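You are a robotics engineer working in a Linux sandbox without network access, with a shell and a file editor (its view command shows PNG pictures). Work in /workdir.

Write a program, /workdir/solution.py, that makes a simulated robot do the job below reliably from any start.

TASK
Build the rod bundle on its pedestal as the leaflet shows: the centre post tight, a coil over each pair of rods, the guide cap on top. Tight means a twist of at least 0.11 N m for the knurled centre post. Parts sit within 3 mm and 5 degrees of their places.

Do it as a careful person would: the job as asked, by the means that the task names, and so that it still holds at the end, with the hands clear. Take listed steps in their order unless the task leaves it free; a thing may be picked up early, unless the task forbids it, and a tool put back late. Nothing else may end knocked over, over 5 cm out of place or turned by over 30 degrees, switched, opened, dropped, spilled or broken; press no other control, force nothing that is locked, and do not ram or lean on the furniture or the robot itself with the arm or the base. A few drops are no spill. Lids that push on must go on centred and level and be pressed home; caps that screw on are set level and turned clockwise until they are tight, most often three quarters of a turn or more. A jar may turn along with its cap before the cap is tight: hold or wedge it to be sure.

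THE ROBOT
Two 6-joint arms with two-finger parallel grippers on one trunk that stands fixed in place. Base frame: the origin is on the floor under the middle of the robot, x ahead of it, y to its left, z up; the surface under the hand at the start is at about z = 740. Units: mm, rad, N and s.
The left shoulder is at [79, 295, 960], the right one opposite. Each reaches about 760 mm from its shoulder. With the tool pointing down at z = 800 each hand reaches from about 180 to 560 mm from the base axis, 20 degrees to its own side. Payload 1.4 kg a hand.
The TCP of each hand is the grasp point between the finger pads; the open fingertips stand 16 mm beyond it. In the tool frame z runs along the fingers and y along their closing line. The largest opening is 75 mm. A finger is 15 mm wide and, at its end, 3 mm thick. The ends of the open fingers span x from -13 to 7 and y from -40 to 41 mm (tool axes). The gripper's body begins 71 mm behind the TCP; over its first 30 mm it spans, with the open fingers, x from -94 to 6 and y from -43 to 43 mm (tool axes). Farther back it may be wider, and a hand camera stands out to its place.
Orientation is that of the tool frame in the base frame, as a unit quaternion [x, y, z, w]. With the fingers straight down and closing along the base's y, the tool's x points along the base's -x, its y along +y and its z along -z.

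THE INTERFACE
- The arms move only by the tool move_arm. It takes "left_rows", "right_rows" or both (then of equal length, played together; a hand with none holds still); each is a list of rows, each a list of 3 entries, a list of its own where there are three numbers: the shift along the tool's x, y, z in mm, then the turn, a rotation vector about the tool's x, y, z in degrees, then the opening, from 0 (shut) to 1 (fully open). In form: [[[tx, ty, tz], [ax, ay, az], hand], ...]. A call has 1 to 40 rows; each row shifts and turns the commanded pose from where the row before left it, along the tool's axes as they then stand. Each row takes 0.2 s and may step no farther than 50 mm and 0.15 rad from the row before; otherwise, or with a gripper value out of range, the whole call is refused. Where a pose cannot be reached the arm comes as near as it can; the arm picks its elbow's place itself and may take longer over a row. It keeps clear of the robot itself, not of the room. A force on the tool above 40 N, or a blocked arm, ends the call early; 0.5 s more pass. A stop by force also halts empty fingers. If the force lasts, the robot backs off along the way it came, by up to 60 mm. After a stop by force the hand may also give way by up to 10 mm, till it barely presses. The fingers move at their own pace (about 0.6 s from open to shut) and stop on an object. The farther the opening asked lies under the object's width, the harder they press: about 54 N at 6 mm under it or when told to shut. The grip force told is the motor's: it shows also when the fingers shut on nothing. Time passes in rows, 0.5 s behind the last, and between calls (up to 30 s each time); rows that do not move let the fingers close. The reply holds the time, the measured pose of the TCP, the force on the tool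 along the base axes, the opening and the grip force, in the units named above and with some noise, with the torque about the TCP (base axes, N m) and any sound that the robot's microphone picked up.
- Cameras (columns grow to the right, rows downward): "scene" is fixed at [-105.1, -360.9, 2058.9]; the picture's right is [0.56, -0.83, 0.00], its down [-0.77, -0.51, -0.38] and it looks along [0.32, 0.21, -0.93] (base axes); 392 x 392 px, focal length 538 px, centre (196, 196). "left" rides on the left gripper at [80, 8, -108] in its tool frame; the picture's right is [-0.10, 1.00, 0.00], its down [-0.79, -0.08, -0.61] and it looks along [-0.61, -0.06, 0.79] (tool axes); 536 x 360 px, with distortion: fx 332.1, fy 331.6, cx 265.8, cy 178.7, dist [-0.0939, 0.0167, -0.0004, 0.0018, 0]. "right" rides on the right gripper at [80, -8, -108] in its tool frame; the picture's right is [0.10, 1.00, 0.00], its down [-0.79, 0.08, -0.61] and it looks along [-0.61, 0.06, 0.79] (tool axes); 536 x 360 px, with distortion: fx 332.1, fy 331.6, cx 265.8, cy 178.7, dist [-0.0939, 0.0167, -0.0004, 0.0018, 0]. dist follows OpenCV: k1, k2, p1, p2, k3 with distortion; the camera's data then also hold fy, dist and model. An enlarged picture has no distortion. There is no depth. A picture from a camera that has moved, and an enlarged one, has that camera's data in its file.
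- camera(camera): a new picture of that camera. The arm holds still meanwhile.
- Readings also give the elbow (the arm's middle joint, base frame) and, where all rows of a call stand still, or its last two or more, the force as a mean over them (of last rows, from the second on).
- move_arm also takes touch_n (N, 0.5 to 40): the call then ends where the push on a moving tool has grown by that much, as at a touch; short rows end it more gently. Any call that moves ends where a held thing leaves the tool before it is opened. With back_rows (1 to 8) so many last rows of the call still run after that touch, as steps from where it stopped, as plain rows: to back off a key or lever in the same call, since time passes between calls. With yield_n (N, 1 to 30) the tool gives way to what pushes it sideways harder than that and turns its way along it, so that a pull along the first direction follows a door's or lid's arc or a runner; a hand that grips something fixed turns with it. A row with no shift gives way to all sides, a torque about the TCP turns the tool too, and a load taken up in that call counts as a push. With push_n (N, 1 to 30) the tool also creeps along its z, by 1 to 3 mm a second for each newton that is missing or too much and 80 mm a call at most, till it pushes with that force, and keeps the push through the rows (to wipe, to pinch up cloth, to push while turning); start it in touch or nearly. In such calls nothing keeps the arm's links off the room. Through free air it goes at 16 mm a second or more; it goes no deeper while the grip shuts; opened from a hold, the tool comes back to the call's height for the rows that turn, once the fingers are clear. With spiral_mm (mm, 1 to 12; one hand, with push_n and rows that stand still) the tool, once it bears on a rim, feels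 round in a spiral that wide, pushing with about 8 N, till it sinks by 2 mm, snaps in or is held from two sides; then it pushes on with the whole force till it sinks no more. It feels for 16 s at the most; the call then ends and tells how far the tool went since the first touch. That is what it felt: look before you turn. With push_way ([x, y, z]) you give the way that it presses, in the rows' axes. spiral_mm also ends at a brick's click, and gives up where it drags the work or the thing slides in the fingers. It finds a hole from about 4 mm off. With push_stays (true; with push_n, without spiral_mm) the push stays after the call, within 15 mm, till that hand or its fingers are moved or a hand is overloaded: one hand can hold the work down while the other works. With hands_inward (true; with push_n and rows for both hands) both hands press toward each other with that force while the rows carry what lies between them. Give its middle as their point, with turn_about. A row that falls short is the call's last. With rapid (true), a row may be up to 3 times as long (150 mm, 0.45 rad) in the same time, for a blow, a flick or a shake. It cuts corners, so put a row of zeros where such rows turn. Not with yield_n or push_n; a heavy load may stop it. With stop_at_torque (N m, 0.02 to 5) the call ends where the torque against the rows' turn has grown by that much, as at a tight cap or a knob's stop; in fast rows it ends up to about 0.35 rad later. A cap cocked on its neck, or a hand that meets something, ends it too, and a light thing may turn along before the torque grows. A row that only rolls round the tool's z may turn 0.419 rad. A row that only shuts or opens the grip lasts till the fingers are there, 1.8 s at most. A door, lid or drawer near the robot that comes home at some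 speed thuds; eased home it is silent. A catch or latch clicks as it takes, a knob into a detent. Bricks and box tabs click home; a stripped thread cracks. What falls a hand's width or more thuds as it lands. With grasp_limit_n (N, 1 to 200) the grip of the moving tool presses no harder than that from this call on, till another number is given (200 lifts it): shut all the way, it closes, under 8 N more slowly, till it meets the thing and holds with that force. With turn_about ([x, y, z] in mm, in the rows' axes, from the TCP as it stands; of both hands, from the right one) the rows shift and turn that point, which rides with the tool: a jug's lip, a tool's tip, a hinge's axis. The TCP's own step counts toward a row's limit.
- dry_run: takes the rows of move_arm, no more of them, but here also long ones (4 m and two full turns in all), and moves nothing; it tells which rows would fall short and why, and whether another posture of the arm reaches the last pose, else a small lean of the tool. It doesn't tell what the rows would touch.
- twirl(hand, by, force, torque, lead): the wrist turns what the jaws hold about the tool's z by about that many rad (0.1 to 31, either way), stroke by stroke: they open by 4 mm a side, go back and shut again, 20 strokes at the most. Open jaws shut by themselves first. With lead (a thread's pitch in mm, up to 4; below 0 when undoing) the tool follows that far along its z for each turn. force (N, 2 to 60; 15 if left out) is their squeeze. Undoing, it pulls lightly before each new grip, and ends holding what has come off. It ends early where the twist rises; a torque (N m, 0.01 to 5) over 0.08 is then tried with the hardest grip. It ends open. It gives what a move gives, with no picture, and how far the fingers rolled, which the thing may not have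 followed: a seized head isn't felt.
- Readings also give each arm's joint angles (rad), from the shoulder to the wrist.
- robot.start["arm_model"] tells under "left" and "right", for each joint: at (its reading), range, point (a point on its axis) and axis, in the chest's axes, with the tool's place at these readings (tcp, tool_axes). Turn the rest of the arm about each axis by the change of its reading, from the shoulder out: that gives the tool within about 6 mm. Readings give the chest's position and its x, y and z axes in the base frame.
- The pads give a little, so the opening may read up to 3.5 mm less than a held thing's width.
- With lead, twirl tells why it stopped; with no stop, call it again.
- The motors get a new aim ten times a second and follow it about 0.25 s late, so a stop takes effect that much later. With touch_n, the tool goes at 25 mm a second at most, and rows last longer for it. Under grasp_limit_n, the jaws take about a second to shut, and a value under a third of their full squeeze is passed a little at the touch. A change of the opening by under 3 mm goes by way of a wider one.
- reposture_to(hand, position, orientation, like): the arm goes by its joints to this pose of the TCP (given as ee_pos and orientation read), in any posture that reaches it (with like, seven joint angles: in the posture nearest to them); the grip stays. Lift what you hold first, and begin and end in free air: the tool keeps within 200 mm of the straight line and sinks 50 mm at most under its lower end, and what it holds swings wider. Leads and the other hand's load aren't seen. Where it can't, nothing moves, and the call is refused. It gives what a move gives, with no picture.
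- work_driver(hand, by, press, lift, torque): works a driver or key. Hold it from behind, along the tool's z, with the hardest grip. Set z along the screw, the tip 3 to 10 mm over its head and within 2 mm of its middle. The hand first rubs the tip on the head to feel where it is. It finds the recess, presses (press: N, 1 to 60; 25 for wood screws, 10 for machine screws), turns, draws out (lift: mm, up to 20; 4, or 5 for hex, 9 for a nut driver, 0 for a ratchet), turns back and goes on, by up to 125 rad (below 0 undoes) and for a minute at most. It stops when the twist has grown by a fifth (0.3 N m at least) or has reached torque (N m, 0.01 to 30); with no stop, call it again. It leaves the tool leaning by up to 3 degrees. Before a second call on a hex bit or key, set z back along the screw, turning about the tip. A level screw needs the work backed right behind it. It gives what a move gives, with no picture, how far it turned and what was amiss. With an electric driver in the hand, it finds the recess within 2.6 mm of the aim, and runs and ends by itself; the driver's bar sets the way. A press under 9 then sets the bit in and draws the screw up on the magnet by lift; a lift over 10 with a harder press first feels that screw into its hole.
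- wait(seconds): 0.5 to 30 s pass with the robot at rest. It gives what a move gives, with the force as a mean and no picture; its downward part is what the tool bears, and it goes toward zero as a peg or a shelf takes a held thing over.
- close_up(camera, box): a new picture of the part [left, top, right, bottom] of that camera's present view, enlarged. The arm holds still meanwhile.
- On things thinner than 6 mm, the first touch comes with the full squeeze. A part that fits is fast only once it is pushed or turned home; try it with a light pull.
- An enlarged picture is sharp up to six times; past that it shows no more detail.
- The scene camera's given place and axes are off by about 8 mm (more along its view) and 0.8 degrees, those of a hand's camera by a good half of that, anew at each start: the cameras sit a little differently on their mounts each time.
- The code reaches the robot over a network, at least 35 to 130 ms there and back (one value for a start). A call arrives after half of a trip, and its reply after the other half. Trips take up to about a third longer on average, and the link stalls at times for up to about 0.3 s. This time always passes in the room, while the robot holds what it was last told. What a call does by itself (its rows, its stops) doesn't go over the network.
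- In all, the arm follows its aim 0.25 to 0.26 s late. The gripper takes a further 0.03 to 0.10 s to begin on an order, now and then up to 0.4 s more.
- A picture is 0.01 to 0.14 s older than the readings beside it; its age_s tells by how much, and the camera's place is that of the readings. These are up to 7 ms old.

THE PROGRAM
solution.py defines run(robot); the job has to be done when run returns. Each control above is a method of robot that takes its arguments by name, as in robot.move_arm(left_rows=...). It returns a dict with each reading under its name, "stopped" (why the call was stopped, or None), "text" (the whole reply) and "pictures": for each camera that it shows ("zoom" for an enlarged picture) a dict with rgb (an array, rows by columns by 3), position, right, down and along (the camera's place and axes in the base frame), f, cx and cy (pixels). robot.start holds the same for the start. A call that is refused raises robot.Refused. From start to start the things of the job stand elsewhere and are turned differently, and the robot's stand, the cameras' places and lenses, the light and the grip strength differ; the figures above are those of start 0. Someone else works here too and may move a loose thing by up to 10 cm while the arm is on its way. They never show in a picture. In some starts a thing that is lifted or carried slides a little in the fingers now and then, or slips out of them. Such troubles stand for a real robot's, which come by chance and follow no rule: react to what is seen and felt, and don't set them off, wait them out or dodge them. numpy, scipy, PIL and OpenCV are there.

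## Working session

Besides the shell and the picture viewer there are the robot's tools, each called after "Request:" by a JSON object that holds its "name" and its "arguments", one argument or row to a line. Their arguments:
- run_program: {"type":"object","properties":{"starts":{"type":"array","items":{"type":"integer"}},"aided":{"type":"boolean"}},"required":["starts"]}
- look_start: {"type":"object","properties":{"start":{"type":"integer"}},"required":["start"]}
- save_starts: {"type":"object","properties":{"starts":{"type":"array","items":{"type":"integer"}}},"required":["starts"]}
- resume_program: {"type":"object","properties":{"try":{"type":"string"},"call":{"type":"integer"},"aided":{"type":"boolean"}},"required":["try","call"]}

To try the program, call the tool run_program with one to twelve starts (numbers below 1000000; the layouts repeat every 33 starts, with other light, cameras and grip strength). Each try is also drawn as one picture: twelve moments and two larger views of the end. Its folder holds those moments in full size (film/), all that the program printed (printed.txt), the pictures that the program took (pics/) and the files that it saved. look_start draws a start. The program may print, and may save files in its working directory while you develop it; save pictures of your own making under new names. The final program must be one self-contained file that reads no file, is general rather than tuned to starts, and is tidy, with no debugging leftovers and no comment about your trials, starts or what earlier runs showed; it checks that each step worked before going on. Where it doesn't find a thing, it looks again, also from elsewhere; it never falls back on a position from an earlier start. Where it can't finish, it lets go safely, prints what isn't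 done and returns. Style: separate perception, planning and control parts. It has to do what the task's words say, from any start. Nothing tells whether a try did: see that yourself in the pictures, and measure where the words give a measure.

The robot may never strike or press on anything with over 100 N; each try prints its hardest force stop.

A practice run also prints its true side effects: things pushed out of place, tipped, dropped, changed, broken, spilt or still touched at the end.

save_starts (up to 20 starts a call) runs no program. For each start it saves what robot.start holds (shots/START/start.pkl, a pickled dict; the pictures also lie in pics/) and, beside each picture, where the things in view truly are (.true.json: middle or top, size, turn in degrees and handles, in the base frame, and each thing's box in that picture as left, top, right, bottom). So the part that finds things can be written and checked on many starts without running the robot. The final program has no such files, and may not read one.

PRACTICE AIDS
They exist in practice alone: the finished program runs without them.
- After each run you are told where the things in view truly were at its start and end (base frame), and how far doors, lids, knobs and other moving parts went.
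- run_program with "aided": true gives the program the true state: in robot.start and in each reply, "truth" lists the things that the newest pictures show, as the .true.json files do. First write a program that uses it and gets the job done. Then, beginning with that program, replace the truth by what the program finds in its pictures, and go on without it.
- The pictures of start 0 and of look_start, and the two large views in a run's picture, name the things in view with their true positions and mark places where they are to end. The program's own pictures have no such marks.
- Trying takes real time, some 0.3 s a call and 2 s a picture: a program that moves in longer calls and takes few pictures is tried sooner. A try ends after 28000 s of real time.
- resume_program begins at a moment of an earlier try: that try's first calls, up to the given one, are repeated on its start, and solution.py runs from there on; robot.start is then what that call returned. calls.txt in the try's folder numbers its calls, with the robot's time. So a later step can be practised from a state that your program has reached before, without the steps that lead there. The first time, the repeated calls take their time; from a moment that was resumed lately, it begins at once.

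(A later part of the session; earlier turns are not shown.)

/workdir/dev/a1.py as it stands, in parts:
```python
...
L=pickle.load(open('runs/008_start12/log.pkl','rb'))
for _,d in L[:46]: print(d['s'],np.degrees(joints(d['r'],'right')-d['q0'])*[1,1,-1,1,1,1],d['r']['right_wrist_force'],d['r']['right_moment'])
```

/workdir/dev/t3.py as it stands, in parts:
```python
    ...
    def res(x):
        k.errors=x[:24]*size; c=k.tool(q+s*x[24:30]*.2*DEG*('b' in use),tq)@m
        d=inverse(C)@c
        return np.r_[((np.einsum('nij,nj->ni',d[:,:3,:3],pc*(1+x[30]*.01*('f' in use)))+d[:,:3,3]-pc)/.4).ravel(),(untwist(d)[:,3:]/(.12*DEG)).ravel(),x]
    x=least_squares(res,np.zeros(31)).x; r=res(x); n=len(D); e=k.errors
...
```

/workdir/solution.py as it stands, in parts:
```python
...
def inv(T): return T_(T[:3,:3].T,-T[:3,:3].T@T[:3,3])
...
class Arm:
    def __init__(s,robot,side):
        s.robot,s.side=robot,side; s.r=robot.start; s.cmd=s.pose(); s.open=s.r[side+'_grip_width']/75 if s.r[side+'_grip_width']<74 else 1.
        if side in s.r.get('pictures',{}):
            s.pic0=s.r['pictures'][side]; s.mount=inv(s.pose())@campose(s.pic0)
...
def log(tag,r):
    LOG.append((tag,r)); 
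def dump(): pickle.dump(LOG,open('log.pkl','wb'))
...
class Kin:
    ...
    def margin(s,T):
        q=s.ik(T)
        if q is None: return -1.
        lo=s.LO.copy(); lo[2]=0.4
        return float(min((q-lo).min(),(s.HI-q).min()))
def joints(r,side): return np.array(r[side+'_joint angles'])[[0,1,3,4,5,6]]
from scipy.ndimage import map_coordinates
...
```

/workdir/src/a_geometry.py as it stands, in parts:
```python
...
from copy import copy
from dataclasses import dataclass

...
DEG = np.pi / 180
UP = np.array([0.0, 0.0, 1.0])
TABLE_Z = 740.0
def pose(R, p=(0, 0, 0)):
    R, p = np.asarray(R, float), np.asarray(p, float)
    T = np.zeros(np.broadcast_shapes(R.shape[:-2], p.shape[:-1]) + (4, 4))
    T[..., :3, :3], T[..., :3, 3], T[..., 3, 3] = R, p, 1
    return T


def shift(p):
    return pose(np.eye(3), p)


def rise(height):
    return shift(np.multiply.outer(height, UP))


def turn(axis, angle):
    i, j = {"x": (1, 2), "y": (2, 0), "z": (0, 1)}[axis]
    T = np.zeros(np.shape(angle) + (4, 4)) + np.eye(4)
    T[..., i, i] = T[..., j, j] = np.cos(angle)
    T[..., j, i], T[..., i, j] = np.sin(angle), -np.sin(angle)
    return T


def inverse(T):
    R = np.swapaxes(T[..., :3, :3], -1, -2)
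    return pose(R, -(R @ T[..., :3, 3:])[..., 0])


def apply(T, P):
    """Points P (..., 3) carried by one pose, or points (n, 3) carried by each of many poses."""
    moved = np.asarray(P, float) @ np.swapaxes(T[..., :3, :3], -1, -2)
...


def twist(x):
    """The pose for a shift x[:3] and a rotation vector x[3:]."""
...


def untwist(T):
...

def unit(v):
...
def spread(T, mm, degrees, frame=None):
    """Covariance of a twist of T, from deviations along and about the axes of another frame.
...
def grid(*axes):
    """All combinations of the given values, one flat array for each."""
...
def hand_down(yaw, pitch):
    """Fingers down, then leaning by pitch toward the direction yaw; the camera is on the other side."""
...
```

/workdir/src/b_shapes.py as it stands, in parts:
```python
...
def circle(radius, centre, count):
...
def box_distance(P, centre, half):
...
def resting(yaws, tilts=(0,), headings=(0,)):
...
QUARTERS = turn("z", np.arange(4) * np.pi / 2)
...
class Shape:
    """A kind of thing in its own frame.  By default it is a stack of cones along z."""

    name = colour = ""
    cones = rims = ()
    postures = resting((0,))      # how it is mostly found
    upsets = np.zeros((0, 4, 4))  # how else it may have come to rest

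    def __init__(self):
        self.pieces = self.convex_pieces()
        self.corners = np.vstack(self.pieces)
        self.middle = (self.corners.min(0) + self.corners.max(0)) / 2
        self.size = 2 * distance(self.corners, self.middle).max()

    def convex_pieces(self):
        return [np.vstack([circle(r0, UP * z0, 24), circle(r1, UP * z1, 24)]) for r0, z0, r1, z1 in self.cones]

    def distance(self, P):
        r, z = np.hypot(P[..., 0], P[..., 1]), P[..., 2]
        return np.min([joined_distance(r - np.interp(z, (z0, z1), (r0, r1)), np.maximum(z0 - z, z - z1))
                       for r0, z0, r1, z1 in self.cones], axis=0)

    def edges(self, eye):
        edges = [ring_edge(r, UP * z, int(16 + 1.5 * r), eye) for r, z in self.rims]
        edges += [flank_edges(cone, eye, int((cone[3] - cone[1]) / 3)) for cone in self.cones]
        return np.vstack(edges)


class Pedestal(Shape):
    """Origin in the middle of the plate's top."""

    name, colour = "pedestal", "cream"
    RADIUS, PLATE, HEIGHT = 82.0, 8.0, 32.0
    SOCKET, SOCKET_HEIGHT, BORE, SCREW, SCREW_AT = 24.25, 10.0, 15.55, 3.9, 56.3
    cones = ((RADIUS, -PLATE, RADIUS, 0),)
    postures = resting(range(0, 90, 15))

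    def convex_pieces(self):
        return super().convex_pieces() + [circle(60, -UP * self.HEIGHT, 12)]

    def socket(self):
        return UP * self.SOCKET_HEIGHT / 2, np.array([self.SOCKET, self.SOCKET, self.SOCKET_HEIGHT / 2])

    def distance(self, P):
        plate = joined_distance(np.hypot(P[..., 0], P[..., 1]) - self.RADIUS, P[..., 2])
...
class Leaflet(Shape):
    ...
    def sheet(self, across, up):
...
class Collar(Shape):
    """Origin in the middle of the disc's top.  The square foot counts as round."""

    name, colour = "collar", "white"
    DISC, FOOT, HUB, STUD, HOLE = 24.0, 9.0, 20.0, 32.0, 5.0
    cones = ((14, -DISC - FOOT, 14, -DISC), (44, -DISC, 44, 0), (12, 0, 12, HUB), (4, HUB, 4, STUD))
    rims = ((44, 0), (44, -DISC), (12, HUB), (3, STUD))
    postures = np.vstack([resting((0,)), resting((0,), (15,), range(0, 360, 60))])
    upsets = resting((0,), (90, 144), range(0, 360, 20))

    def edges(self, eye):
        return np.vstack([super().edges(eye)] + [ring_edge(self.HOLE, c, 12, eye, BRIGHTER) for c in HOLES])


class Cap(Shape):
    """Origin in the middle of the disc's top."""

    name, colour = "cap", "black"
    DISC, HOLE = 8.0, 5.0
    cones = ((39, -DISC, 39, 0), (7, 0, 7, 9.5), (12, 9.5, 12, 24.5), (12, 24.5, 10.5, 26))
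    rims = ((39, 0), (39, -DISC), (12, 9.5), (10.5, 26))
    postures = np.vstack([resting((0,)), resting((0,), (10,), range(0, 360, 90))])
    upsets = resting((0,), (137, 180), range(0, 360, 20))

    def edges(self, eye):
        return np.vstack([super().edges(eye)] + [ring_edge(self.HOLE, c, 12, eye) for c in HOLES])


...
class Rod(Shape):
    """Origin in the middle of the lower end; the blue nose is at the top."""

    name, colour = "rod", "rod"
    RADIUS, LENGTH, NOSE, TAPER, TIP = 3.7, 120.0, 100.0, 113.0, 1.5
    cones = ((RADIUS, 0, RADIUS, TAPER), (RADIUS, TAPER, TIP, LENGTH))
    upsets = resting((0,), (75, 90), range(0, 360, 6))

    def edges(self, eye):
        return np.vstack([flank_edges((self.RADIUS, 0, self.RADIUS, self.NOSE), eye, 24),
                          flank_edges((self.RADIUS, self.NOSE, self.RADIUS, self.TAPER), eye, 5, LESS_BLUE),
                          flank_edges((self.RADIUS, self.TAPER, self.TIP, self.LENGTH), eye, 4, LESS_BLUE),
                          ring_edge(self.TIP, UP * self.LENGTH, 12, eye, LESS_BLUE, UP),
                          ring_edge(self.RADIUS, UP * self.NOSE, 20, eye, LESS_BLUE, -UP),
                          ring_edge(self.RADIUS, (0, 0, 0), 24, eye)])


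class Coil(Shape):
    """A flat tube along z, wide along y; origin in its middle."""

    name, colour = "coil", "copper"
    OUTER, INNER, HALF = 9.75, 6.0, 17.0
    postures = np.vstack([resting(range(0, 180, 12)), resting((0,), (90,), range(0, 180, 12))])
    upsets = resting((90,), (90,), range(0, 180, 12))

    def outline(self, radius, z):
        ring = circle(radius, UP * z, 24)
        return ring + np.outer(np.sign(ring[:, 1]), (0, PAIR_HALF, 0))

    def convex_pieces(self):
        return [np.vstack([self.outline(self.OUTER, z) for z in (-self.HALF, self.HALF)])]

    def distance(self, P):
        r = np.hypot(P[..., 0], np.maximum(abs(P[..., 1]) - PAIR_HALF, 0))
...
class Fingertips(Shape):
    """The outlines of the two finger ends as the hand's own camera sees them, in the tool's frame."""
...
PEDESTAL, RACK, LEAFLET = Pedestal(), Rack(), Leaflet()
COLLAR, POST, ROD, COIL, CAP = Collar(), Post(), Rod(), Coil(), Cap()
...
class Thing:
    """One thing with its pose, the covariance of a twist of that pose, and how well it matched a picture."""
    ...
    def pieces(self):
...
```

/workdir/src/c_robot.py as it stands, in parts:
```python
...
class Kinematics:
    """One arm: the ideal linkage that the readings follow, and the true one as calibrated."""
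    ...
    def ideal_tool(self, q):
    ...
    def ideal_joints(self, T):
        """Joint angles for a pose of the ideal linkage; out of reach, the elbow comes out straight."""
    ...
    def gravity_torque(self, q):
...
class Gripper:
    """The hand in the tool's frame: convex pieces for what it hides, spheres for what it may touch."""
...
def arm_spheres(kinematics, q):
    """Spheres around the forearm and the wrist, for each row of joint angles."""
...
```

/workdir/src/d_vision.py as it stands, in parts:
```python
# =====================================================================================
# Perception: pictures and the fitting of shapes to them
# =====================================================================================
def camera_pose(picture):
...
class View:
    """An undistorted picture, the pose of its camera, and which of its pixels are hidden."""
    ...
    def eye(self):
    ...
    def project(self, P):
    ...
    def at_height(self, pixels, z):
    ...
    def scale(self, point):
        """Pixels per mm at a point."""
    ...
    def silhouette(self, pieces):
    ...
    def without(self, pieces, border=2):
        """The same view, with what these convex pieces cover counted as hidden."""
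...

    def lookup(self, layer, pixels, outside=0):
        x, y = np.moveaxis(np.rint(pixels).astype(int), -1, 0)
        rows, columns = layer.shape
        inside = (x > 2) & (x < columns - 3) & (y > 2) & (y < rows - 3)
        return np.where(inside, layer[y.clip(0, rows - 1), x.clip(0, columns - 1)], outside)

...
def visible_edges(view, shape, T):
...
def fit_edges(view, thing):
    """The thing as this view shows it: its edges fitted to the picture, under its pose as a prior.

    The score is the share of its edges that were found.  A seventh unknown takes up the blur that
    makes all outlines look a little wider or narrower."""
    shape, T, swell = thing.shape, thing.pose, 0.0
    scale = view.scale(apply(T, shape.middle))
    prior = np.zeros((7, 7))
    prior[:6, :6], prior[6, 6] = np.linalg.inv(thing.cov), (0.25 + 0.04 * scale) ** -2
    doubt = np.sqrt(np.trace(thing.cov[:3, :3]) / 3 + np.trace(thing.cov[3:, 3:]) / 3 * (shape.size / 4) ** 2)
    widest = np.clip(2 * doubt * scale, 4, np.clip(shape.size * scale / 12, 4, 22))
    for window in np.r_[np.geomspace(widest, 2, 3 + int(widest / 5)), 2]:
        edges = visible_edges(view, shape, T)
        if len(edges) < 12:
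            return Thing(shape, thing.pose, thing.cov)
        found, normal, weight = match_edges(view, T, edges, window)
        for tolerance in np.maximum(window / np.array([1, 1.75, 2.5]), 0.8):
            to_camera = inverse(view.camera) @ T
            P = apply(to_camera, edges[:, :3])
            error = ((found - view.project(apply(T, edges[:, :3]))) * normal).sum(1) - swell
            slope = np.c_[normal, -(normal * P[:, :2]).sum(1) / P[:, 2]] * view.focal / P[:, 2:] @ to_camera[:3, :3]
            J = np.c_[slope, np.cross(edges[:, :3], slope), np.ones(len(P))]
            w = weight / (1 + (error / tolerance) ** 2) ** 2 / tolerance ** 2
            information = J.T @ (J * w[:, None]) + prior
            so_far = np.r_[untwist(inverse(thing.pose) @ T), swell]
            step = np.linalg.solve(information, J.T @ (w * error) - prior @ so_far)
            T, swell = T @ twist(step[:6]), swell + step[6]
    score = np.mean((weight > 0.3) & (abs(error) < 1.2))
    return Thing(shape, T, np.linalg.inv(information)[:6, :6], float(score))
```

View /workdir/v/a.png

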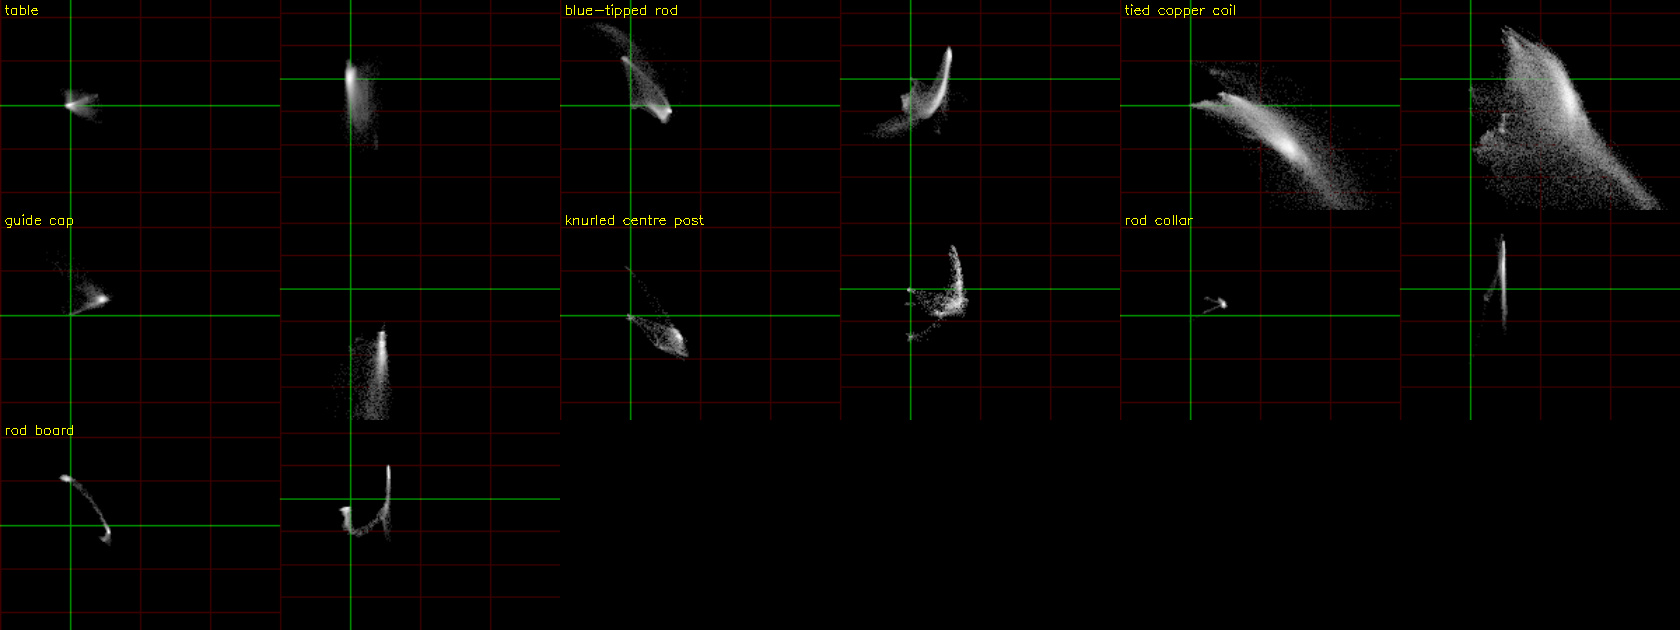

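```bash
cd /workdir; python - <<'E'
s=open('src/b_shapes.py').read()
s=s.replace('''    upsets = np.zeros((0, 4, 4))  # how else it may have come to rest
''','''    upsets = np.zeros((0, 4, 4))  # how else it may have come to rest
    spins = (0,)                  # turns about z that the outline doesn't tell apart
    blur = 0.05                   # how far its edges may lie from the model's
''')
s=s.replace("    postures = resting(range(0, 90, 15))\n","    spins = range(-45, 45, 15)\n")
s=s.replace('''    upsets = resting((0,), (90, 144), range(0, 360, 20))
''','''    upsets = resting((0,), (90, 144), range(0, 360, 20))
    spins = range(-45, 45, 9)
''')
s=s.replace('''    upsets = resting((0,), (137, 180), range(0, 360, 20))
''','''    upsets = resting((0,), (137, 180), range(0, 360, 20))
    spins = range(-45, 45, 9)
''')
s=s.replace('''    upsets = resting((90,), (90,), range(0, 180, 12))
''','''    upsets = resting((90,), (90,), range(0, 180, 12))
    blur = 0.3
''')
s=s.replace('''    upsets = resting((0,), (75, 90), range(0, 360, 6))
''','''    upsets = resting((0,), (75, 90), range(0, 360, 6))
    blur = 0.15
''')
s=s.replace('''    def distance(self, P):
        r, z = np.hypot(P[..., 0], P[..., 1]), P[..., 2]''','''    def standing(self, posture, floor):
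        """The pose in this posture that has its middle over the origin and its lowest point at floor."""
        T = posture @ shift(-self.middle)
        return rise(floor - apply(T, self.corners)[:, 2].min()) @ T

    def distance(self, P):
        r, z = np.hypot(P[..., 0], P[..., 1]), P[..., 2]''')
open('src/b_shapes.py','w').write(s)
s=open('src/d_vision.py').read()
s=s.replace("(0.25 + 0.04 * scale) ** -2","(0.25 + shape.blur * scale) ** -2")
s=s.replace('''    def lookup(self''','''    def patch(self, layer, point, mm, pixels):
        """A small square view around a point, and a layer of this picture as it lies in that view."""
        other, factor = copy(self), pixels / (mm * self.scale(point))
        offset = pixels / 2 - self.project(point) * factor
        other.focal, other.centre = self.focal * factor, self.centre * factor + offset
        other.hidden = np.zeros((pixels, pixels), np.uint8)
        smooth = cv2.GaussianBlur(np.float32(layer), (0, 0), 0.4 / factor)
        return other, cv2.warpAffine(smooth, np.c_[np.eye(2) * factor, offset], (pixels, pixels))

    def lookup(self''')
s+='''

def refit(view, thing, mm=0.7, degrees=0.5):
    """The thing as a further view shows it, given that it may seem to have moved by so much."""
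    return fit_edges(view, Thing(thing.shape, thing.pose, thing.cov + spread(thing.pose, mm, degrees)))
'''
open('src/d_vision.py','w').write(s)
E
cat > src/e_finding.py <<'E'


# =====================================================================================
# Perception: finding the things, and where the hands truly are
# =====================================================================================
def colour_features(image):
    """Red and blue against green, and brightness, all as logarithms."""
    logs = np.log(image + 2)
    return logs[..., 0] - logs[..., 1], logs[..., 2] - logs[..., 1], logs.mean(-1)


class Palette:
    """Tells colours apart relative to the green table, as each camera has a cast of its own."""

    def __init__(self, views):
        red, blue, light = colour_features(np.vstack([view.image for view in views]))
        green = (red > -0.5) & (red < -0.12) & (blue > -0.3) & (blue < 0) & (light > 3.5)
        self.red, self.blue, self.light = (np.median(feature[green]) for feature in (red, blue, light))

    def masks(self, view):
        red, blue, light = colour_features(view.image)
        red, blue = red - self.red, blue - self.blue
        table = (np.hypot(red, blue) < 0.09) & (view.hidden == 0)
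        light = light - (np.percentile(light[table], 70) if table.mean() > 0.03 else self.light)
        board = (blue > 0.33) & (blue < 0.7)
        copper = (red > 0.47) & (blue < -0.1)
        cream = (red > 0.17) & (red < 0.4) & (blue > -0.16) & (blue < 0.03) & (light > -0.25)
        near_copper = cv2.dilate(np.uint8(copper), np.ones((5, 5), np.uint8)) > 0
        masks = {"table": table, "copper": copper, "cream": cream, "blue": blue > 0.7,
                 "brass": (red > 0.15) & (blue < -0.16) & ~near_copper,
                 "white": (red > 0.12) & (blue > 0.04) & (blue < 0.25) & (light > -0.4),
                 "black": (red > 0.08) & (blue > 0.03) & (blue < 0.36) & (light < -0.55),
                 "rod": ~table & ~board & ~copper & (light < 0.25)}
        return {name: mask & (view.hidden == 0) for name, mask in masks.items()}


def blob_places(view, mask, shape):
    """Middles of the patches of a mask that have about the size of this shape."""
    mask = cv2.morphologyEx(np.uint8(mask), cv2.MORPH_CLOSE, np.ones((3, 3), np.uint8))
    mask = cv2.morphologyEx(mask, cv2.MORPH_OPEN, np.ones((3, 3), np.uint8))
    _, _, stats, centres = cv2.connectedComponentsWithStats(mask)
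    stand = shape.standing(shape.postures[0], TABLE_Z)
    places = []
    for area, centre in zip(stats[1:, cv2.CC_STAT_AREA], centres[1:]):
        place = view.at_height(centre, apply(stand, shape.middle)[2])
        if area > 12 and distance(place, view.eye) < 750:
            expected = view.silhouette(Thing(shape, shift(place * (1, 1, 0)) @ stand).pieces()).sum()
            if 0.2 * expected < area < 3.5 * expected:
                places.append(place)
    return places


def outline_guesses(view, mask, shape, place, postures, floors):
    """For each posture, the pose near a place whose outline covers the mask best; the best first."""
    likely = np.where(view.hidden, 0, np.where(mask, 1, -0.7))
    patch, likely = view.patch(likely, place, 2.2 * shape.size, 110)
    guesses = []
    for posture in postures:
        for floor in floors:
            stand = shape.standing(posture, floor)
            height = apply(stand, shape.middle)[2]
            middle = patch.at_height((55, 55), height)
            outline = patch.silhouette(Thing(shape, shift(middle * (1, 1, 0)) @ stand).pieces())
            cover = cv2.matchTemplate(likely, np.float32(outline[20:90, 20:90]), cv2.TM_CCORR)
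            _, best, _, corner = cv2.minMaxLoc(cover)
            middle = patch.at_height(np.add(corner, 35), height)
            guesses.append((best, best / max(outline.sum(), 1), shift(middle * (1, 1, 0)) @ stand))
    return sorted(guesses, key=lambda guess: -guess[0])


def recognise(view, mask, shape, place, postures, floors=(TABLE_Z + 4,), tries=4):
    """The best fit of a shape near a place; its score is for both edges and colour."""
    guesses = outline_guesses(view, mask, shape, place, postures, floors)
    if guesses[0][1] < 0.1:
        return None
    fits = []
    for cover, _, T in guesses[:tries]:
        fit = fit_edges(view, Thing(shape, T, spread(T, (4, 4, 3 + len(floors)), 6)))
        fits.append((fit.score + cover / guesses[0][0], fit))
    best = max(fits, key=lambda entry: entry[0])[1]
    if len(shape.spins) > 1:
        turned = [best.pose @ turn("z", spin * DEG) for spin in shape.spins]
        best = max((fit_edges(view, Thing(shape, T, spread(T, 1.5, (3, 3, 8)))) for T in turned),
                   key=lambda fit: fit.score)
    outline = (view.silhouette(best.pieces()) > 0) & (view.hidden == 0)
    best.score *= min(1.0, mask[outline].sum() / (0.45 * outline.sum() + 1))
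    return best


def find_fingertips(view, opening):
    """How far the fingers are shifted from where the camera's given place would have them."""
    shape = Fingertips(opening)
    edges = shape.edges(view.eye)
    shifts = shift(np.stack(grid(*[np.arange(-18, 18.1, 1.5)] * 3), -1))
    light = colour_features(view.image)[2]
    contrast = sum(side * view.lookup(light, view.project(apply(shifts, edges[:, :3] + side * edges[:, 3:6])))
                   for side in (1, -1))
    T = shifts[np.argmax(contrast.clip(-0.5, 0.5).mean(1))]
    return fit_edges(view, Thing(shape, T, spread(T, 3, 0.01)))


def find_leaflet(views):
    """The leaflet's pose from pairs of a view and its masks: white within its border, table around it."""
    half, along = LEAFLET.WIDTH / 2, np.linspace(-0.9, 0.9, 13) * LEAFLET.WIDTH / 2
    heights = np.linspace(15, 200, 7)

    def border(gap):
        front = np.c_[0 * along - gap, along, 0 * along] if gap > 0 else LEAFLET.sheet(along, 0 * along - gap)
        return np.vstack([front, LEAFLET.sheet(*grid((-half - gap, half + gap), heights))])

    best = np.array([600.0, 0, 0])
    for steps, counts, gap in (((12, 20, 5 * DEG), (18, 15, 3), 14), ((3, 4, 1.25 * DEG), (6, 7, 4), 5)):
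        x, y, yaw = grid(*[b + s * np.arange(-n, n + 1) for b, s, n in zip(best, steps, counts)])
        poses = shift(np.c_[x, y, 0 * x + TABLE_Z]) @ turn("z", yaw)
        inner, outer = apply(poses, border(-gap)), apply(poses, border(gap))
        votes = sum((view.lookup(masks["white"], view.project(inner)) & view.lookup(masks["table"], view.project(outer)))
                    .sum(1) for view, masks in views)
        winners = votes >= 0.95 * votes.max()
        best = np.array([x[winners].mean(), y[winners].mean(), yaw[winners].mean()])
    return Thing(LEAFLET, shift((best[0], best[1], TABLE_Z)) @ turn("z", best[2]), score=float(votes.max()))


def table_bounds(views):
    """The least and greatest x and y at which the table is seen."""
    points = []
    for view, masks in views:
        solid = cv2.erode(np.uint8(masks["table"]), np.ones((7, 7), np.uint8))
        points.append(view.at_height(np.argwhere(solid[::3, ::3])[:, ::-1] * 3, TABLE_Z))
    return np.percentile(np.vstack(points)[:, :2], (0.1, 99.9), axis=0)


@dataclass
class Sighting:
    """The pedestal as fitted in the frame of a tool, and the joint angles at the time."""

    kinematics: Kinematics
    joints: np.ndarray
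    pedestal: Thing


def calibrate(sightings):
    """Fits the errors of the arms so that all sightings agree on a level pedestal; gives that pedestal."""
    groups = []
    first = sightings[0].kinematics.tool(sightings[0].joints) @ sightings[0].pedestal.pose
    start = np.r_[first[:2, 3], np.arctan2(first[1, 0], first[0, 0])]
    for kinematics in {sighting.kinematics: None for sighting in sightings}:
        own = [sighting for sighting in sightings if sighting.kinematics is kinematics]
        q = np.array([sighting.joints for sighting in own])
        seen, weights = [], []
        for sighting, tool in zip(own, kinematics.tool(q)):
            T = sighting.pedestal.pose
            quarter = QUARTERS[np.argmax((tool @ T @ QUARTERS)[:, :3, 0] @ first[:3, 0])]
            cov = sighting.pedestal.cov + spread(T, 0.35, 0.12)
            seen.append((T, inverse(quarter)))
            weights.append(np.linalg.cholesky(np.linalg.inv(cov)).T)
        groups.append((kinematics, q, kinematics.gravity_torque(q), *np.swapaxes(seen, 0, 1), np.array(weights)))

    def pedestal_pose(x):
        return shift((x[0], x[1], TABLE_Z + PEDESTAL.HEIGHT)) @ turn("z", x[2])

    def residuals(x):
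        parts = [x[3:]]
        for (kinematics, q, torque, seen, quarters, weights), errors in zip(groups, x[3:].reshape(-1, 24)):
            kinematics.errors = errors * kinematics.ERROR_SIZE
            miss = untwist(inverse(kinematics.tool(q, torque) @ seen) @ pedestal_pose(x) @ quarters)
            miss = np.einsum("nij,nj->ni", weights, miss)
            parts.append((miss / (1 + (miss ** 2).sum(1, keepdims=True) / 25) ** 0.25).ravel())
        return np.concatenate(parts)

    x = least_squares(residuals, np.r_[start, np.zeros(24 * len(groups))], x_scale="jac").x
    misfit = np.sqrt(np.mean(residuals(x)[len(x) - 3:] ** 2))
    return Thing(PEDESTAL, pedestal_pose(x), spread(pedestal_pose(x), 0.3, 0.1), 1 / max(misfit, 1), fitted=True)
E
cat > src/f_planning.py <<'E'


# =====================================================================================
# Planning
# =====================================================================================
class Setback(Exception):
    """A step didn't go as planned; it may be tried again."""


class Scene:
    """What is known to be in the way."""

    SHELF = np.array([-30.0, 0.0, 880.0]), np.array([165.0, 480.0, 30.0])
    FAR = 40.0  # greater gaps than this aren't told apart

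    def __init__(self):
        self.things = []
        self.bounds = np.array([(-np.inf, -np.inf), (np.inf, np.inf)])

    def loose(self, shape):
        return [thing for thing in self.things if thing.shape is shape and not thing.fitted]

    def fitted(self, shape):
        return [thing for thing in self.things if thing.shape is shape and thing.fitted]

    def clearance(self, spheres, ignore=()):
        """The least gap to anything, for each set of spheres (..., n, 4)."""
        centres, radii = spheres[..., :3], spheres[..., 3]
        over_table = centres[..., 2] - TABLE_Z - np.where(radii > 10, 15, 0)
        gaps = np.minimum(np.minimum(over_table, self.bounds[1, 1] - centres[..., 1]) - radii, self.FAR)
        near = centres[..., 0] < 220
        gaps[near] = np.minimum(gaps[near], box_distance(centres[near], *self.SHELF) - radii[near])
        for thing in self.things:
            if thing not in ignore:
                reach = thing.shape.size / 2 + self.FAR + radii
                near = ((centres - thing.middle) ** 2).sum(-1) < reach ** 2
                if near.any():
                    gaps[near] = np.minimum(gaps[near], thing.distance(centres[near]) - radii[near])
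        return gaps.min(-1)


def carried(T, spheres):
    """Spheres (n, 4) at each of the poses T."""
    centres = apply(T, spheres[:, :3])
    return np.concatenate([centres, np.broadcast_to(spheres[:, 3:], centres.shape[:-1] + (1,))], -1)


def hand_clearance(scene, arm, q, opening, ignore=(), load=None):
    """The gap around the hand, the forearm and a load (a thing in the tool's frame) at joint angles q."""
    spheres = arm.gripper.spheres(opening)
    if load is not None:
        spheres = np.vstack([spheres, load.shape.spheres(load.pose)])
    own = np.concatenate([carried(arm.kinematics.tool(q), spheres), arm_spheres(arm.kinematics, q)], -2)
    return scene.clearance(own, ignore)


def joint_line(kinematics, a, b, step, angle=0.13):
    """Joint angles from a to b, so dense that the tool shifts by at most step and turns by at most angle."""
    tools = kinematics.ideal_tool(np.linspace(a, b, 9))
    moves = untwist(inverse(tools[:-1]) @ tools[1:])
    need = 8 * max(np.linalg.norm(moves[:, :3], axis=1).max() / step, np.linalg.norm(moves[:, 3:], axis=1).max() / angle)
    return np.linspace(a, b, int(need) + 2)[1:]


def tool_line(kinematics, a, b, step):
    """Joint angles that take the tool straight from pose a to pose b."""
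    move = untwist(inverse(a) @ b)
    count = int(max(np.linalg.norm(move[:3]) / step, np.linalg.norm(move[3:]) / 0.1)) + 1
    return kinematics.joints(a @ twist(np.outer(np.arange(1, count + 1) / count, move)))


def plan_route(scene, arm, goal, wanted=18.0):
    """Corners of a free route in joint space.  At each end it may go up, or first sideways and then up."""
    kinematics = arm.kinematics

    def gaps(q):
        return hand_clearance(scene, arm, q, arm.opening, load=arm.held)

    def exits(q, floor):
        """Ways out of one end, as (length, joint angles along the way)."""
        tool, found = kinematics.tool(q), []
        for aside in np.vstack([np.zeros(3), circle(65, (0, 0, 0), 8)]):
            moved = shift(aside) @ tool
            path = np.vstack([q, tool_line(kinematics, tool, moved, 9), tool_line(kinematics, moved, rise(199.0) @ moved, 12.5)])
            good = np.cumprod((kinematics.margin(path) > min(0.03, kinematics.margin(q))) & (gaps(path) > floor)).sum()
            for up in (0, 2, 4, 6, 9, 12, 16):
                if len(path) - 16 + up <= good:
                    found.append((1.5 * np.linalg.norm(aside) + 12.5 * up, path[:len(path) - 16 + up]))
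        return found or [(0.0, q[None])]

    ends = [min(wanted, gap) for gap in gaps(np.array([arm.joints, goal]))]

    def shortfall(a, b, step):
        path = joint_line(kinematics, a, b, step, step / 120)
        places = kinematics.tool(path)[:, :3, 3]
        need = np.min([gap - 1.5 + 0.15 * distance(places, kinematics.tool(q)[:3, 3])
                       for gap, q in zip(ends, (arm.joints, goal))], axis=0)
        return (np.minimum(need, wanted) - gaps(path)).max()

    if shortfall(arm.joints, goal, 10) <= 0:
        return [goal[None]]
    pairs = [(a + b, out, into) for a, out in exits(arm.joints, ends[0] - 2.5) for b, into in exits(goal, ends[1] - 2.5)]
    pairs.sort(key=lambda pair: pair[0])
    best = (np.inf, None)
    for via in ([], [arm.raised((arm.joints[0] + goal[0]) / 2)]):
        for _, out, into in pairs[:40] + pairs[40::max(1, len(pairs) // 80)]:
            corners = [out[-1], *via, into[-1]]
            if max(shortfall(a, b, 35) for a, b in zip(corners, corners[1:])) < best[0]:
                lack = max(shortfall(a, b, 10) for a, b in zip(corners, corners[1:]))
                best = min(best, (lack, [out, *[q[None] for q in via], into[-1:], into[::-1]]), key=lambda b: b[0])
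                if lack <= 0:
                    return best[1]
    if best[0] > wanted - 6:
        raise Setback("no free route")
    return best[1]


def viewpoints(scene, arm, point, ranges, gap=25.0):
    """Joint angles from which the hand's camera sees a point past the fingers, and the ways it then looks."""
    kinematics = arm.kinematics
    heading = np.arctan2(*(point - kinematics.base)[1::-1])
    yaw, pitch, across, up, reach = grid(np.arange(-75, 76, 25), np.arange(-30, 41, 14), (-0.25, 0, 0.25),
                                         (-0.12, -0.3), ranges)
    hands = hand_down(heading + yaw * DEG, pitch * DEG)
    seen = apply(arm.mount, unit(np.c_[across, up, 1 + 0 * up]) * reach[:, None])
    tools = pose(hands[:, :3, :3], point - np.einsum("nij,nj->ni", hands[:, :3, :3], seen))
    q = kinematics.joints(tools)
    good = np.flatnonzero(kinematics.margin(q) > 0.12)
    eyes = (tools[good] @ arm.mount)[:, :3, 3]
    sight = np.linspace(eyes, point, 16, axis=1)[:, :-3]
    open_view = scene.clearance(np.concatenate([sight, 0 * sight[..., :1]], -1),
                                [thing for thing in scene.things if thing.shape is not LEAFLET]) > 5
    good, eyes = good[open_view], eyes[open_view]
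    free = np.concatenate([hand_clearance(scene, arm, part, arm.opening, load=arm.held) > gap
                           for part in np.array_split(q[good], 8) if len(part)] + [np.zeros(0, bool)])
    return q[good[free]], unit(point - eyes[free])


def spread_out(q, count):
    """So many of these joint angles, as unlike as can be, in the order of the wrist's roll."""
    scaled = q / (q.std(0) + 0.1)
    chosen = [int(np.argmax(distance(scaled, scaled.mean(0))))]
    while len(chosen) < min(count, len(q)):
        chosen.append(int(np.argmax(distance(scaled[:, None], scaled[chosen]).min(1))))
    return q[sorted(chosen, key=lambda i: q[i, 5])]
E
python - <<'E'
s=open('/workdir/src/b_shapes.py').read()
s=s.replace('''    def distance(self, P):
        r, z = np.hypot(P[..., 0], P[..., 1]), P[..., 2]''','''    def spheres(self, T):
        """Small spheres over the surface, for the thing at pose T."""
        points = np.vstack([circle(np.interp(z, (z0, z1), (r0, r1)), UP * z, int(4 + r0 / 1.5))
                            for r0, z0, r1, z1 in self.cones for z in np.linspace(z0, z1, int(2 + (z1 - z0) / 9))])
        return np.c_[apply(T, points), np.full(len(points), 0.5)]

    def distance(self, P):
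        r, z = np.hypot(P[..., 0], P[..., 1]), P[..., 2]''')
s=s.replace('''    def distance(self, P):
        r = np.hypot(P[..., 0], np.maximum(abs''','''    def spheres(self, T):
        points = np.vstack([self.outline(self.OUTER, z)[::2] for z in np.linspace(-self.HALF, self.HALF, 4)])
        return np.c_[apply(T, points), np.full(len(points), 0.5)]

    def distance(self, P):
        r = np.hypot(P[..., 0], np.maximum(abs''')
open('/workdir/src/b_shapes.py','w').write(s)
E
cat > src/g_control.py <<'E'


# =====================================================================================
# Control
# =====================================================================================
class Stopped(Setback):
    """The robot ended a move early."""


class Arm:
    """One arm with its hand and camera.  Poses are the true ones, as far as the calibration knows them."""

    FRICTION = np.array([0.25, 0.55, 0.7, 0.4, 0.35, 0.25]) * DEG  # how far each motor trails its command
    BACKLASH = np.array([0.15, 0.03, 0.0, 0.02, 0.06, 0.07]) * DEG  # how far each link trails its motor

    def __init__(self, robot, side):
        self.robot, self.side = robot, side
        self.kinematics = Kinematics(side)
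        self.motors, self.slack, self.lead = None, np.zeros(6), np.zeros(6)
        self.read(robot.start)
        self.wanted = self.joints
        self.lens = {key: robot.start["pictures"][side][key] for key in ("f", "cx", "cy")}
        self.picture_size = np.array(robot.start["pictures"][side]["rgb"].shape[1::-1])
        self.given_mount = inverse(self.kinematics.ideal_tool(self.motors)) @ camera_pose(robot.start["pictures"][side])
        self.mount = self.given_mount
        self.gripper = Gripper(self.mount[:3, 3])
        self.opening = self.width
        self.palette = self.held = None

    # ---- readings
    def read(self, reply):
        angles = np.delete(reply[self.side + "_joint angles"], 2)
        self.read_motors(pose(self.kinematics.ideal_tool(angles)[:3, :3], reply[self.side + "_ee_pos"]))
        self.width = reply[self.side + "_grip_width"]
        self.force = np.array(reply[self.side + "_wrist_force"])
        self.moment = np.array(reply[self.side + "_moment"])

    def read_motors(self, reading):
        motors = self.kinematics.ideal_joints(reading)
        if self.motors is not None:
            self.slack = np.clip(self.slack + self.motors - motors, -self.BACKLASH, self.BACKLASH)
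        self.motors = motors

    @property
    def joints(self):
        return self.motors + self.slack

    @property
    def tool(self):
        return self.kinematics.tool(self.joints)

    @property
    def load(self):
        """The held thing in the world's frame."""
        return replace(self.held, pose=self.tool @ self.held.pose)

    def raised(self, swing, pitch=0.0):
        """Joint angles for the hand drawn in and high over the table."""
        place = self.kinematics.base + (215 + 130 * np.sin(pitch), 0, 75)
        return np.r_[swing, self.kinematics.ideal_joints(shift(place) @ hand_down(0.0, pitch))[1:]]

    # ---- pictures
    def look(self, point=None, mm=None):
        """A picture of the whole view, or of so many mm around a point, with the hand masked out."""
        box = np.r_[0, 0, self.picture_size]
        if point is not None:
            local = apply(inverse(self.tool @ self.mount), point)
            flat = local[:2] / max(local[2], 1)
            centre = flat * (1 - 0.08 * min(flat @ flat, 1)) * self.lens["f"] + (self.lens["cx"], self.lens["cy"])
            half = np.clip(mm * self.lens["f"] / max(local[2], 1) / self.picture_size[1], 1 / 6, 1) * self.picture_size / 2
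            centre = np.clip(centre, half, self.picture_size - half)
            box = np.r_[centre - half, centre + half]
        picture = self.robot.close_up(camera=self.side, box=[int(round(b)) for b in box])["pictures"]["zoom"]
        self.read_motors(camera_pose(picture) @ inverse(self.given_mount))
        return self.view(picture, self.tool, self.width)

    def view(self, picture, tool, width):
        return View(picture, tool @ self.mount).without([apply(tool, piece) for piece in self.gripper.pieces(width)])

    # ---- moves
    def anchor(self):
        """Takes up what the arm is off its aim, so that the next move is reckoned from where it is."""
        self.wanted = self.joints

    def send(self, rows, may_stop=False, **options):
        for first in range(0, len(rows), 40):
            try:
                reply = self.robot.move_arm(**{self.side + "_rows": rows[first:first + 40]}, **options)
            except self.robot.Refused as refusal:
                raise Setback(f"a move was refused: {refusal}")
            self.read(reply)
            if reply["stopped"] or "short by" in reply["text"]:
                self.wanted, self.lead = self.joints, np.zeros(6)
                if may_stop:
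                    return reply
                raise Stopped(reply["stopped"] or "a pose was out of reach")
        return reply

    def rows(self, path, rest=1):
        """Rows for a path of joint angles.  Each joint is led by what its friction and backlash hold it back."""
        commands = [self.wanted + self.lead]
        for q in path:
            most = self.FRICTION + self.BACKLASH
            self.lead, self.wanted = np.clip(self.lead + 4 * (q - self.wanted), -most, most), q
            commands.extend(joint_line(self.kinematics, commands[-1], q + self.lead, 48, 0.145))
        tools = self.kinematics.ideal_tool(np.array(commands + commands[-1:] * rest))
        return [[move[:3].tolist(), (move[3:] / DEG).tolist(), float(np.clip(self.opening / Gripper.FULL, 0, 1))]
                for move in untwist(inverse(tools[:-1]) @ tools[1:])]

    def follow(self, path, **options):
        return self.send(self.rows(path), **options)

    def travel(self, scene, goal):
        """Goes to joint angles by a free route."""
        self.anchor()
        path = [self.wanted]
        for leg in plan_route(scene, self, goal):
            for q in leg[::-1][::2][::-1]:
                path.extend(joint_line(self.kinematics, path[-1], q, 36 if self.held is None else 28, 0.12))
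            path.append(path[-1])
        self.follow(path[1:])

    def straight(self, goal, step=10.0, **options):
        """Moves the tool in a straight line from where it was last sent."""
        return self.follow(tool_line(self.kinematics, self.kinematics.tool(self.wanted), goal, step), **options)

    def settle(self, goal, tolerance=1.0, point=(0, 0, 0), tries=4):
        """Corrects until a point of the tool's frame is so near its place at the goal; gives what is left."""
        for attempt in range(tries + 1):
            miss = distance(apply(self.tool, point), apply(goal, point))
            if miss < tolerance or attempt == tries:
                return miss
            self.anchor()
            self.straight(goal, 4.0)

    def set_opening(self, opening, **options):
        self.opening = float(opening)
        self.send(self.rows([], rest=2), **options)
E
sed -i 's/^from dataclasses import dataclass/from dataclasses import dataclass, replace/' src/a_geometry.py
cat > src/h_job.py <<'E'


# =====================================================================================
# The job
# =====================================================================================
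class Unfinished(Exception):
    """A step failed for good."""


class Job:
    PARK = {"left": 0.0, "right": -0.5}  # swing of each arm at rest
    COUNTS = {RACK: 1, COLLAR: 1, POST: 1, CAP: 1, COIL: 4}

    def __init__(self, robot):
        self.arms = [Arm(robot, "left"), Arm(robot, "right")]
        self.scene = Scene()
        self.pedestal = None

    def park(self, arm):
        goal = arm.raised(self.PARK[arm.side])
        if abs(arm.joints - goal).max() > 0.1:
            arm.travel(self.scene, goal)

    def take_over(self, arm):
        """Clears the way for one arm."""
        for other in self.arms:
            if other is not arm:
                self.park(other)

    # ---- getting to know the table
    def sweep(self, arm, swings=(0.7, 0.0), pitches=(-18, 12)):
        """Wide pictures from high up, each with its joint angles."""
        self.take_over(arm)
        shots = []
        for i, swing in enumerate(swings):
            for pitch in pitches[::1 - 2 * (i % 2)]:
                arm.travel(self.scene, arm.raised(swing, pitch * DEG))
                shots.append((arm.look(), arm.joints))
        return shots

    def find_fingers(self, arm, shots):
        """Corrects the place of the camera on the hand by where it sees the fingers."""
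        steady = copy(shots[0][0])
        steady.image = np.mean([view.image for view, _ in shots], axis=0)
        steady.camera, steady.hidden = arm.mount, 0 * steady.hidden
        fingers = find_fingertips(steady, arm.width)
        if fingers.score < 0.6:
            return False
        arm.mount = inverse(fingers.pose) @ arm.mount
        return True

    def sight_pedestal(self, arm, view, joints, place, floors):
        seen = recognise(view, arm.palette.masks(view)["cream"], PEDESTAL, place, PEDESTAL.postures, floors, 2)
        if seen is None or seen.score < 0.7 or len(visible_edges(view, PEDESTAL, seen.pose)) < 110:
            return []
        return [Sighting(arm.kinematics, joints, replace(seen, pose=arm.mount @ inverse(view.camera) @ seen.pose))]

    def take_stock(self, shots):
        """Lists the things that the wide pictures of both arms show."""
        views = []
        for arm in self.arms:
            for view, joints in shots[arm]:
                view = arm.reseat(view, joints)
                views.append((view, arm.palette.masks(view)))
        leaflet = find_leaflet(views)
        self.scene.bounds = table_bounds(views)
        self.scene.things = [self.pedestal, leaflet]
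        return views

    def prepare(self):
        shots, sightings = {}, []
        for arm in self.arms:
            arm.set_opening(Gripper.FULL)
            shots[arm] = self.sweep(arm)
            arm.palette = Palette([view for view, _ in shots[arm]])
            self.find_fingers(arm, shots[arm])
            for view, joints in shots[arm]:
                view = arm.reseat(view, joints)
                for place in blob_places(view, arm.palette.masks(view)["cream"], PEDESTAL):
                    sightings += self.sight_pedestal(arm, view, joints, place, TABLE_Z + np.arange(-45, 46, 15))
        self.pedestal = calibrate(sightings)
        self.take_stock(shots)
        for arm in self.arms[::-1]:
            self.take_over(arm)
            centre = self.pedestal.pose[:3, 3]
            options, _ = viewpoints(self.scene, arm, centre, (270, 330), gap=35)
            options = options[arm.kinematics.tool(options)[:, 2, 3] > TABLE_Z + 165]
            for q in spread_out(options, 8):
                arm.travel(self.scene, q)
                view = arm.look(centre, 230)
                sightings += self.sight_pedestal(arm, view, arm.joints, centre, TABLE_Z + np.arange(-15, 16, 15))
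            self.pedestal = calibrate(sightings)
        self.shots, self.sightings = shots, sightings
        self.take_stock(shots)
E
python - <<'E'
s=open('/workdir/src/g_control.py').read()
s=s.replace('''        return self.view(picture, self.tool, self.width)

    def view(self, picture, tool, width):
        return View(picture, tool @ self.mount).without([apply(tool, piece) for piece in self.gripper.pieces(width)])
''','''        return self.reseat(View(picture, None), self.joints)

    def reseat(self, view, joints):
        """A view of this hand's camera, placed by the present calibration."""
        view, tool = copy(view), self.kinematics.tool(joints)
        view.camera, view.hidden = tool @ self.mount, 0 * view.hidden
        return view.without([apply(tool, piece) for piece in self.gripper.pieces(self.width)])
''')
open('/workdir/src/g_control.py','w').write(s)
E
cat > dev/hooks.py <<'E'

# ---------------- development only
import pickle, time, traceback, sys, io, zlib, base64
np.set_printoptions(precision=2,suppress=True,linewidth=200)
class Tap:
    def __init__(s,robot): s.robot=robot; s.Refused=robot.Refused; s.start=robot.start; s.n=0; s.log=[]; s.truth={}; s.t=0; s.see(robot.start)
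    def see(s,r):
        s.t=r.get('t',s.t)
        if 'truth' in r: s.last_truth=r['truth']
    def __getattr__(s,name):
        if name.startswith('_') or name in('last_truth',): raise AttributeError(name)
        def call(**kw):
            s.n+=1; r=getattr(s.robot,name)(**kw); s.see(r)
            s.log.append((name,kw,r))
            if r.get('stopped') or 'short' in r.get('text','') or (name!='close_up' and set(kw)-{'left_rows','right_rows'} and VERBOSE): print(f'   [{s.n}] {name}',{k:v for k,v in kw.items() if 'rows' not in k},'STOP:',r.get('stopped'),'|',' / '.join(l for l in r['text'].split('\n') if not l.startswith(('left_','right_','chest','t:')))[:400])
            return r
        return call
VERBOSE=False
NOTES=[]
class _P(pickle.Pickler):
    def persistent_id(s,o):
        if isinstance(o,Tap): return 'robot'
        for n in('PEDESTAL','RACK','LEAFLET','COLLAR','POST','ROD','COIL','CAP'):
            if o is globals()[n]: return n
        if isinstance(o,type) and globals().get(o.__name__) is o and o.__module__==Job.__module__: return o.__name__
    def reducer_override(s,o):
        if not isinstance(o,type) and type(o).__module__==Job.__module__ and hasattr(o,'__dict__') and not callable(o):
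            d=o.__dict__
            if isinstance(o,View): d=dict(d,image=d['image'].astype(np.float16))
            return (object.__new__,(type(o),),d)
        return NotImplemented
def dumps(o):
    f=io.BytesIO(); _P(f).dump(o); return f.getvalue()
def loads(b,robot=None):
    class U(pickle.Unpickler):
        def persistent_load(s,p): return robot if p=='robot' else globals()[p]
    return U(io.BytesIO(b)).load()
def _fix(s,d):
    s.__dict__.update(d); s.image=s.image.astype(np.float32)
View.__setstate__=_fix
View.__copy__=lambda s:(lambda o:(o.__dict__.update(s.__dict__),o)[1])(object.__new__(View))
def save(name,o): open(name,'wb').write(dumps(o))
E
cat > build.sh <<'E'
#!/bin/bash
# build.sh [dev main]
cd /workdir
if [ -z "$1" ]; then cat src/*.py > solution.py; else cat src/*.py dev/hooks.py "$@" > solution.py; fi
python -c "compile(open('solution.py').read(),'s','exec')"; wc -l solution.py
E
chmod +x build.sh
echo "exec(open('/workdir/dev/hooks.py').read())" >> dev/lib.py
cat > dev/m1.py <<'E'
def run(robot):
    robot=Tap(robot); t0=time.time()
    try:
        job=Job(robot); job.prepare()
        for a in job.arms: print(a.side,a.mount[:3,3]-a.given_mount[:3,3],a.kinematics.errors[:6]/DEG,a.kinematics.errors[12:15],a.kinematics.errors[15:18]/DEG,a.kinematics.errors[18:21],sum(s.kinematics is a.kinematics for s in job.sightings))
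        print(job.pedestal.pose[:3,3],job.pedestal.score,job.scene.bounds,job.scene.things[1].pose[:3,3],job.scene.things[1].score)
        save('job.pkl',job)
    except Exception: traceback.print_exc(file=sys.stdout)
    print('real',time.time()-t0,'sim',robot.t,'calls',robot.n); pickle.dump((robot.start,robot.log),open('log.pkl','wb'))
E
./build.sh dev/m1.py
cat > dev/t5.py <<'E'
exec(open('dev/lib.py').read())
class Fake:
    start=pickle.load(open('shots/0/start.pkl','rb'))
job=Job(Fake)
for a in job.arms:
    for sw in(0,.7):
        for p in(-18,0,12):
            q=a.raised(sw,p*DEG); print(q,a.kinematics.margin(q),a.kinematics.tool(q)[:3,3],hand_clearance(job.scene,a,q,75))
    t=time.time(); o,_=viewpoints(job.scene,a,np.array([480,-160,772.]),(270,330),35); print(len(o),time.time()-t,len(a.gripper.spheres(75)))
    o=o[a.kinematics.tool(o)[:,2,3]>905]; print(len(o),spread_out(o,8))
    print(plan_route(job.scene,a,a.raised(0)))
E
python dev/t5.py
```

```text
1315 solution.py
[ 0.    0.08  1.63  1.75  1.57 -0.  ] -0.22087118559893448 [ 234.83  300.   1035.  ] 40.0
[ 0.   -0.03  1.64  1.54  1.57 -0.  ] -0.005915887388493912 [ 275.  300. 1035.] 40.0
[ 0.   -0.12  1.7   1.35  1.57 -0.  ] 0.18095926933255035 [ 302.03  300.   1035.  ] 40.0
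[ 0.7   0.08  1.63  1.75  1.57 -0.  ] -0.22087118559893448 [ 193.72  187.37 1035.  ] 40.0
[ 0.7  -0.03  1.64  1.54  1.57 -0.  ] -0.005915887388493912 [ 224.44  161.49 1035.  ] 40.0
[ 0.7  -0.12  1.7   1.35  1.57 -0.  ] 0.18095926933255035 [ 245.11  144.08 1035.  ] 40.0
88 0.009478569030761719 497
11 [[ 0.68  0.76  0.99  1.14  1.19 -0.98]
 [ 0.69  0.8   0.89  1.06  1.33 -0.53]
 [ 0.86  0.88  0.79  1.27  1.49 -0.4 ]
 [ 0.83  0.6   1.27  0.85  1.39 -0.39]
 [ 0.67  0.77  0.96  0.96  1.5  -0.15]
 [ 0.82  0.67  1.13  0.89  1.57 -0.01]
 [ 0.76  0.96  0.65  1.34  1.64  0.36]
 [ 0.95  0.78  0.94  1.17  1.95  0.94]]
[array([[ 0.  , -0.03,  1.64,  1.54,  1.57, -0.  ]])]
[0.   0.08 1.63 1.75 1.57 0.  ] -0.22087118559893448 [ 234.83 -300.   1035.  ] 40.0
[ 0.   -0.03  1.64  1.54  1.57  0.  ] -0.005915887388493912 [ 275. -300. 1035.] 40.0
[ 0.   -0.12  1.7   1.35  1.57  0.  ] 0.18095926933255035 [ 302.03 -300.   1035.  ] 40.0
[0.7  0.08 1.63 1.75 1.57 0.  ] -0.22087118559893448 [ 193.72 -187.37 1035.  ] 40.0
[ 0.7  -0.03  1.64  1.54  1.57  0.  ] -0.005915887388493912 [ 224.44 -161.49 1035.  ] 40.0
[ 0.7  -0.12  1.7   1.35  1.57  0.  ] 0.18095926933255035 [ 245.11 -144.08 1035.  ] 40.0
259 0.01385498046875 497
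86 [[ 0.18  0.32  1.55  1.25  1.36 -1.45]
 [ 0.03  0.78  0.95  1.32  1.38 -1.16]
 [ 0.07  0.05  1.98  0.89  1.16 -1.08]
 [ 0.6   0.69  1.25  1.35  1.81 -1.01]
 [ 0.31 -0.05  2.07  0.66  1.56 -0.01]
 [ 0.52  0.04  1.97  0.9   1.97  1.02]
 [ 0.17  0.51  1.46  1.18  1.54  1.15]
 [ 0.68  0.64  1.15  1.4   2.02  1.68]]
[array([[ 0.  , -0.03,  1.64,  1.54,  1.57,  0.  ]])]
```

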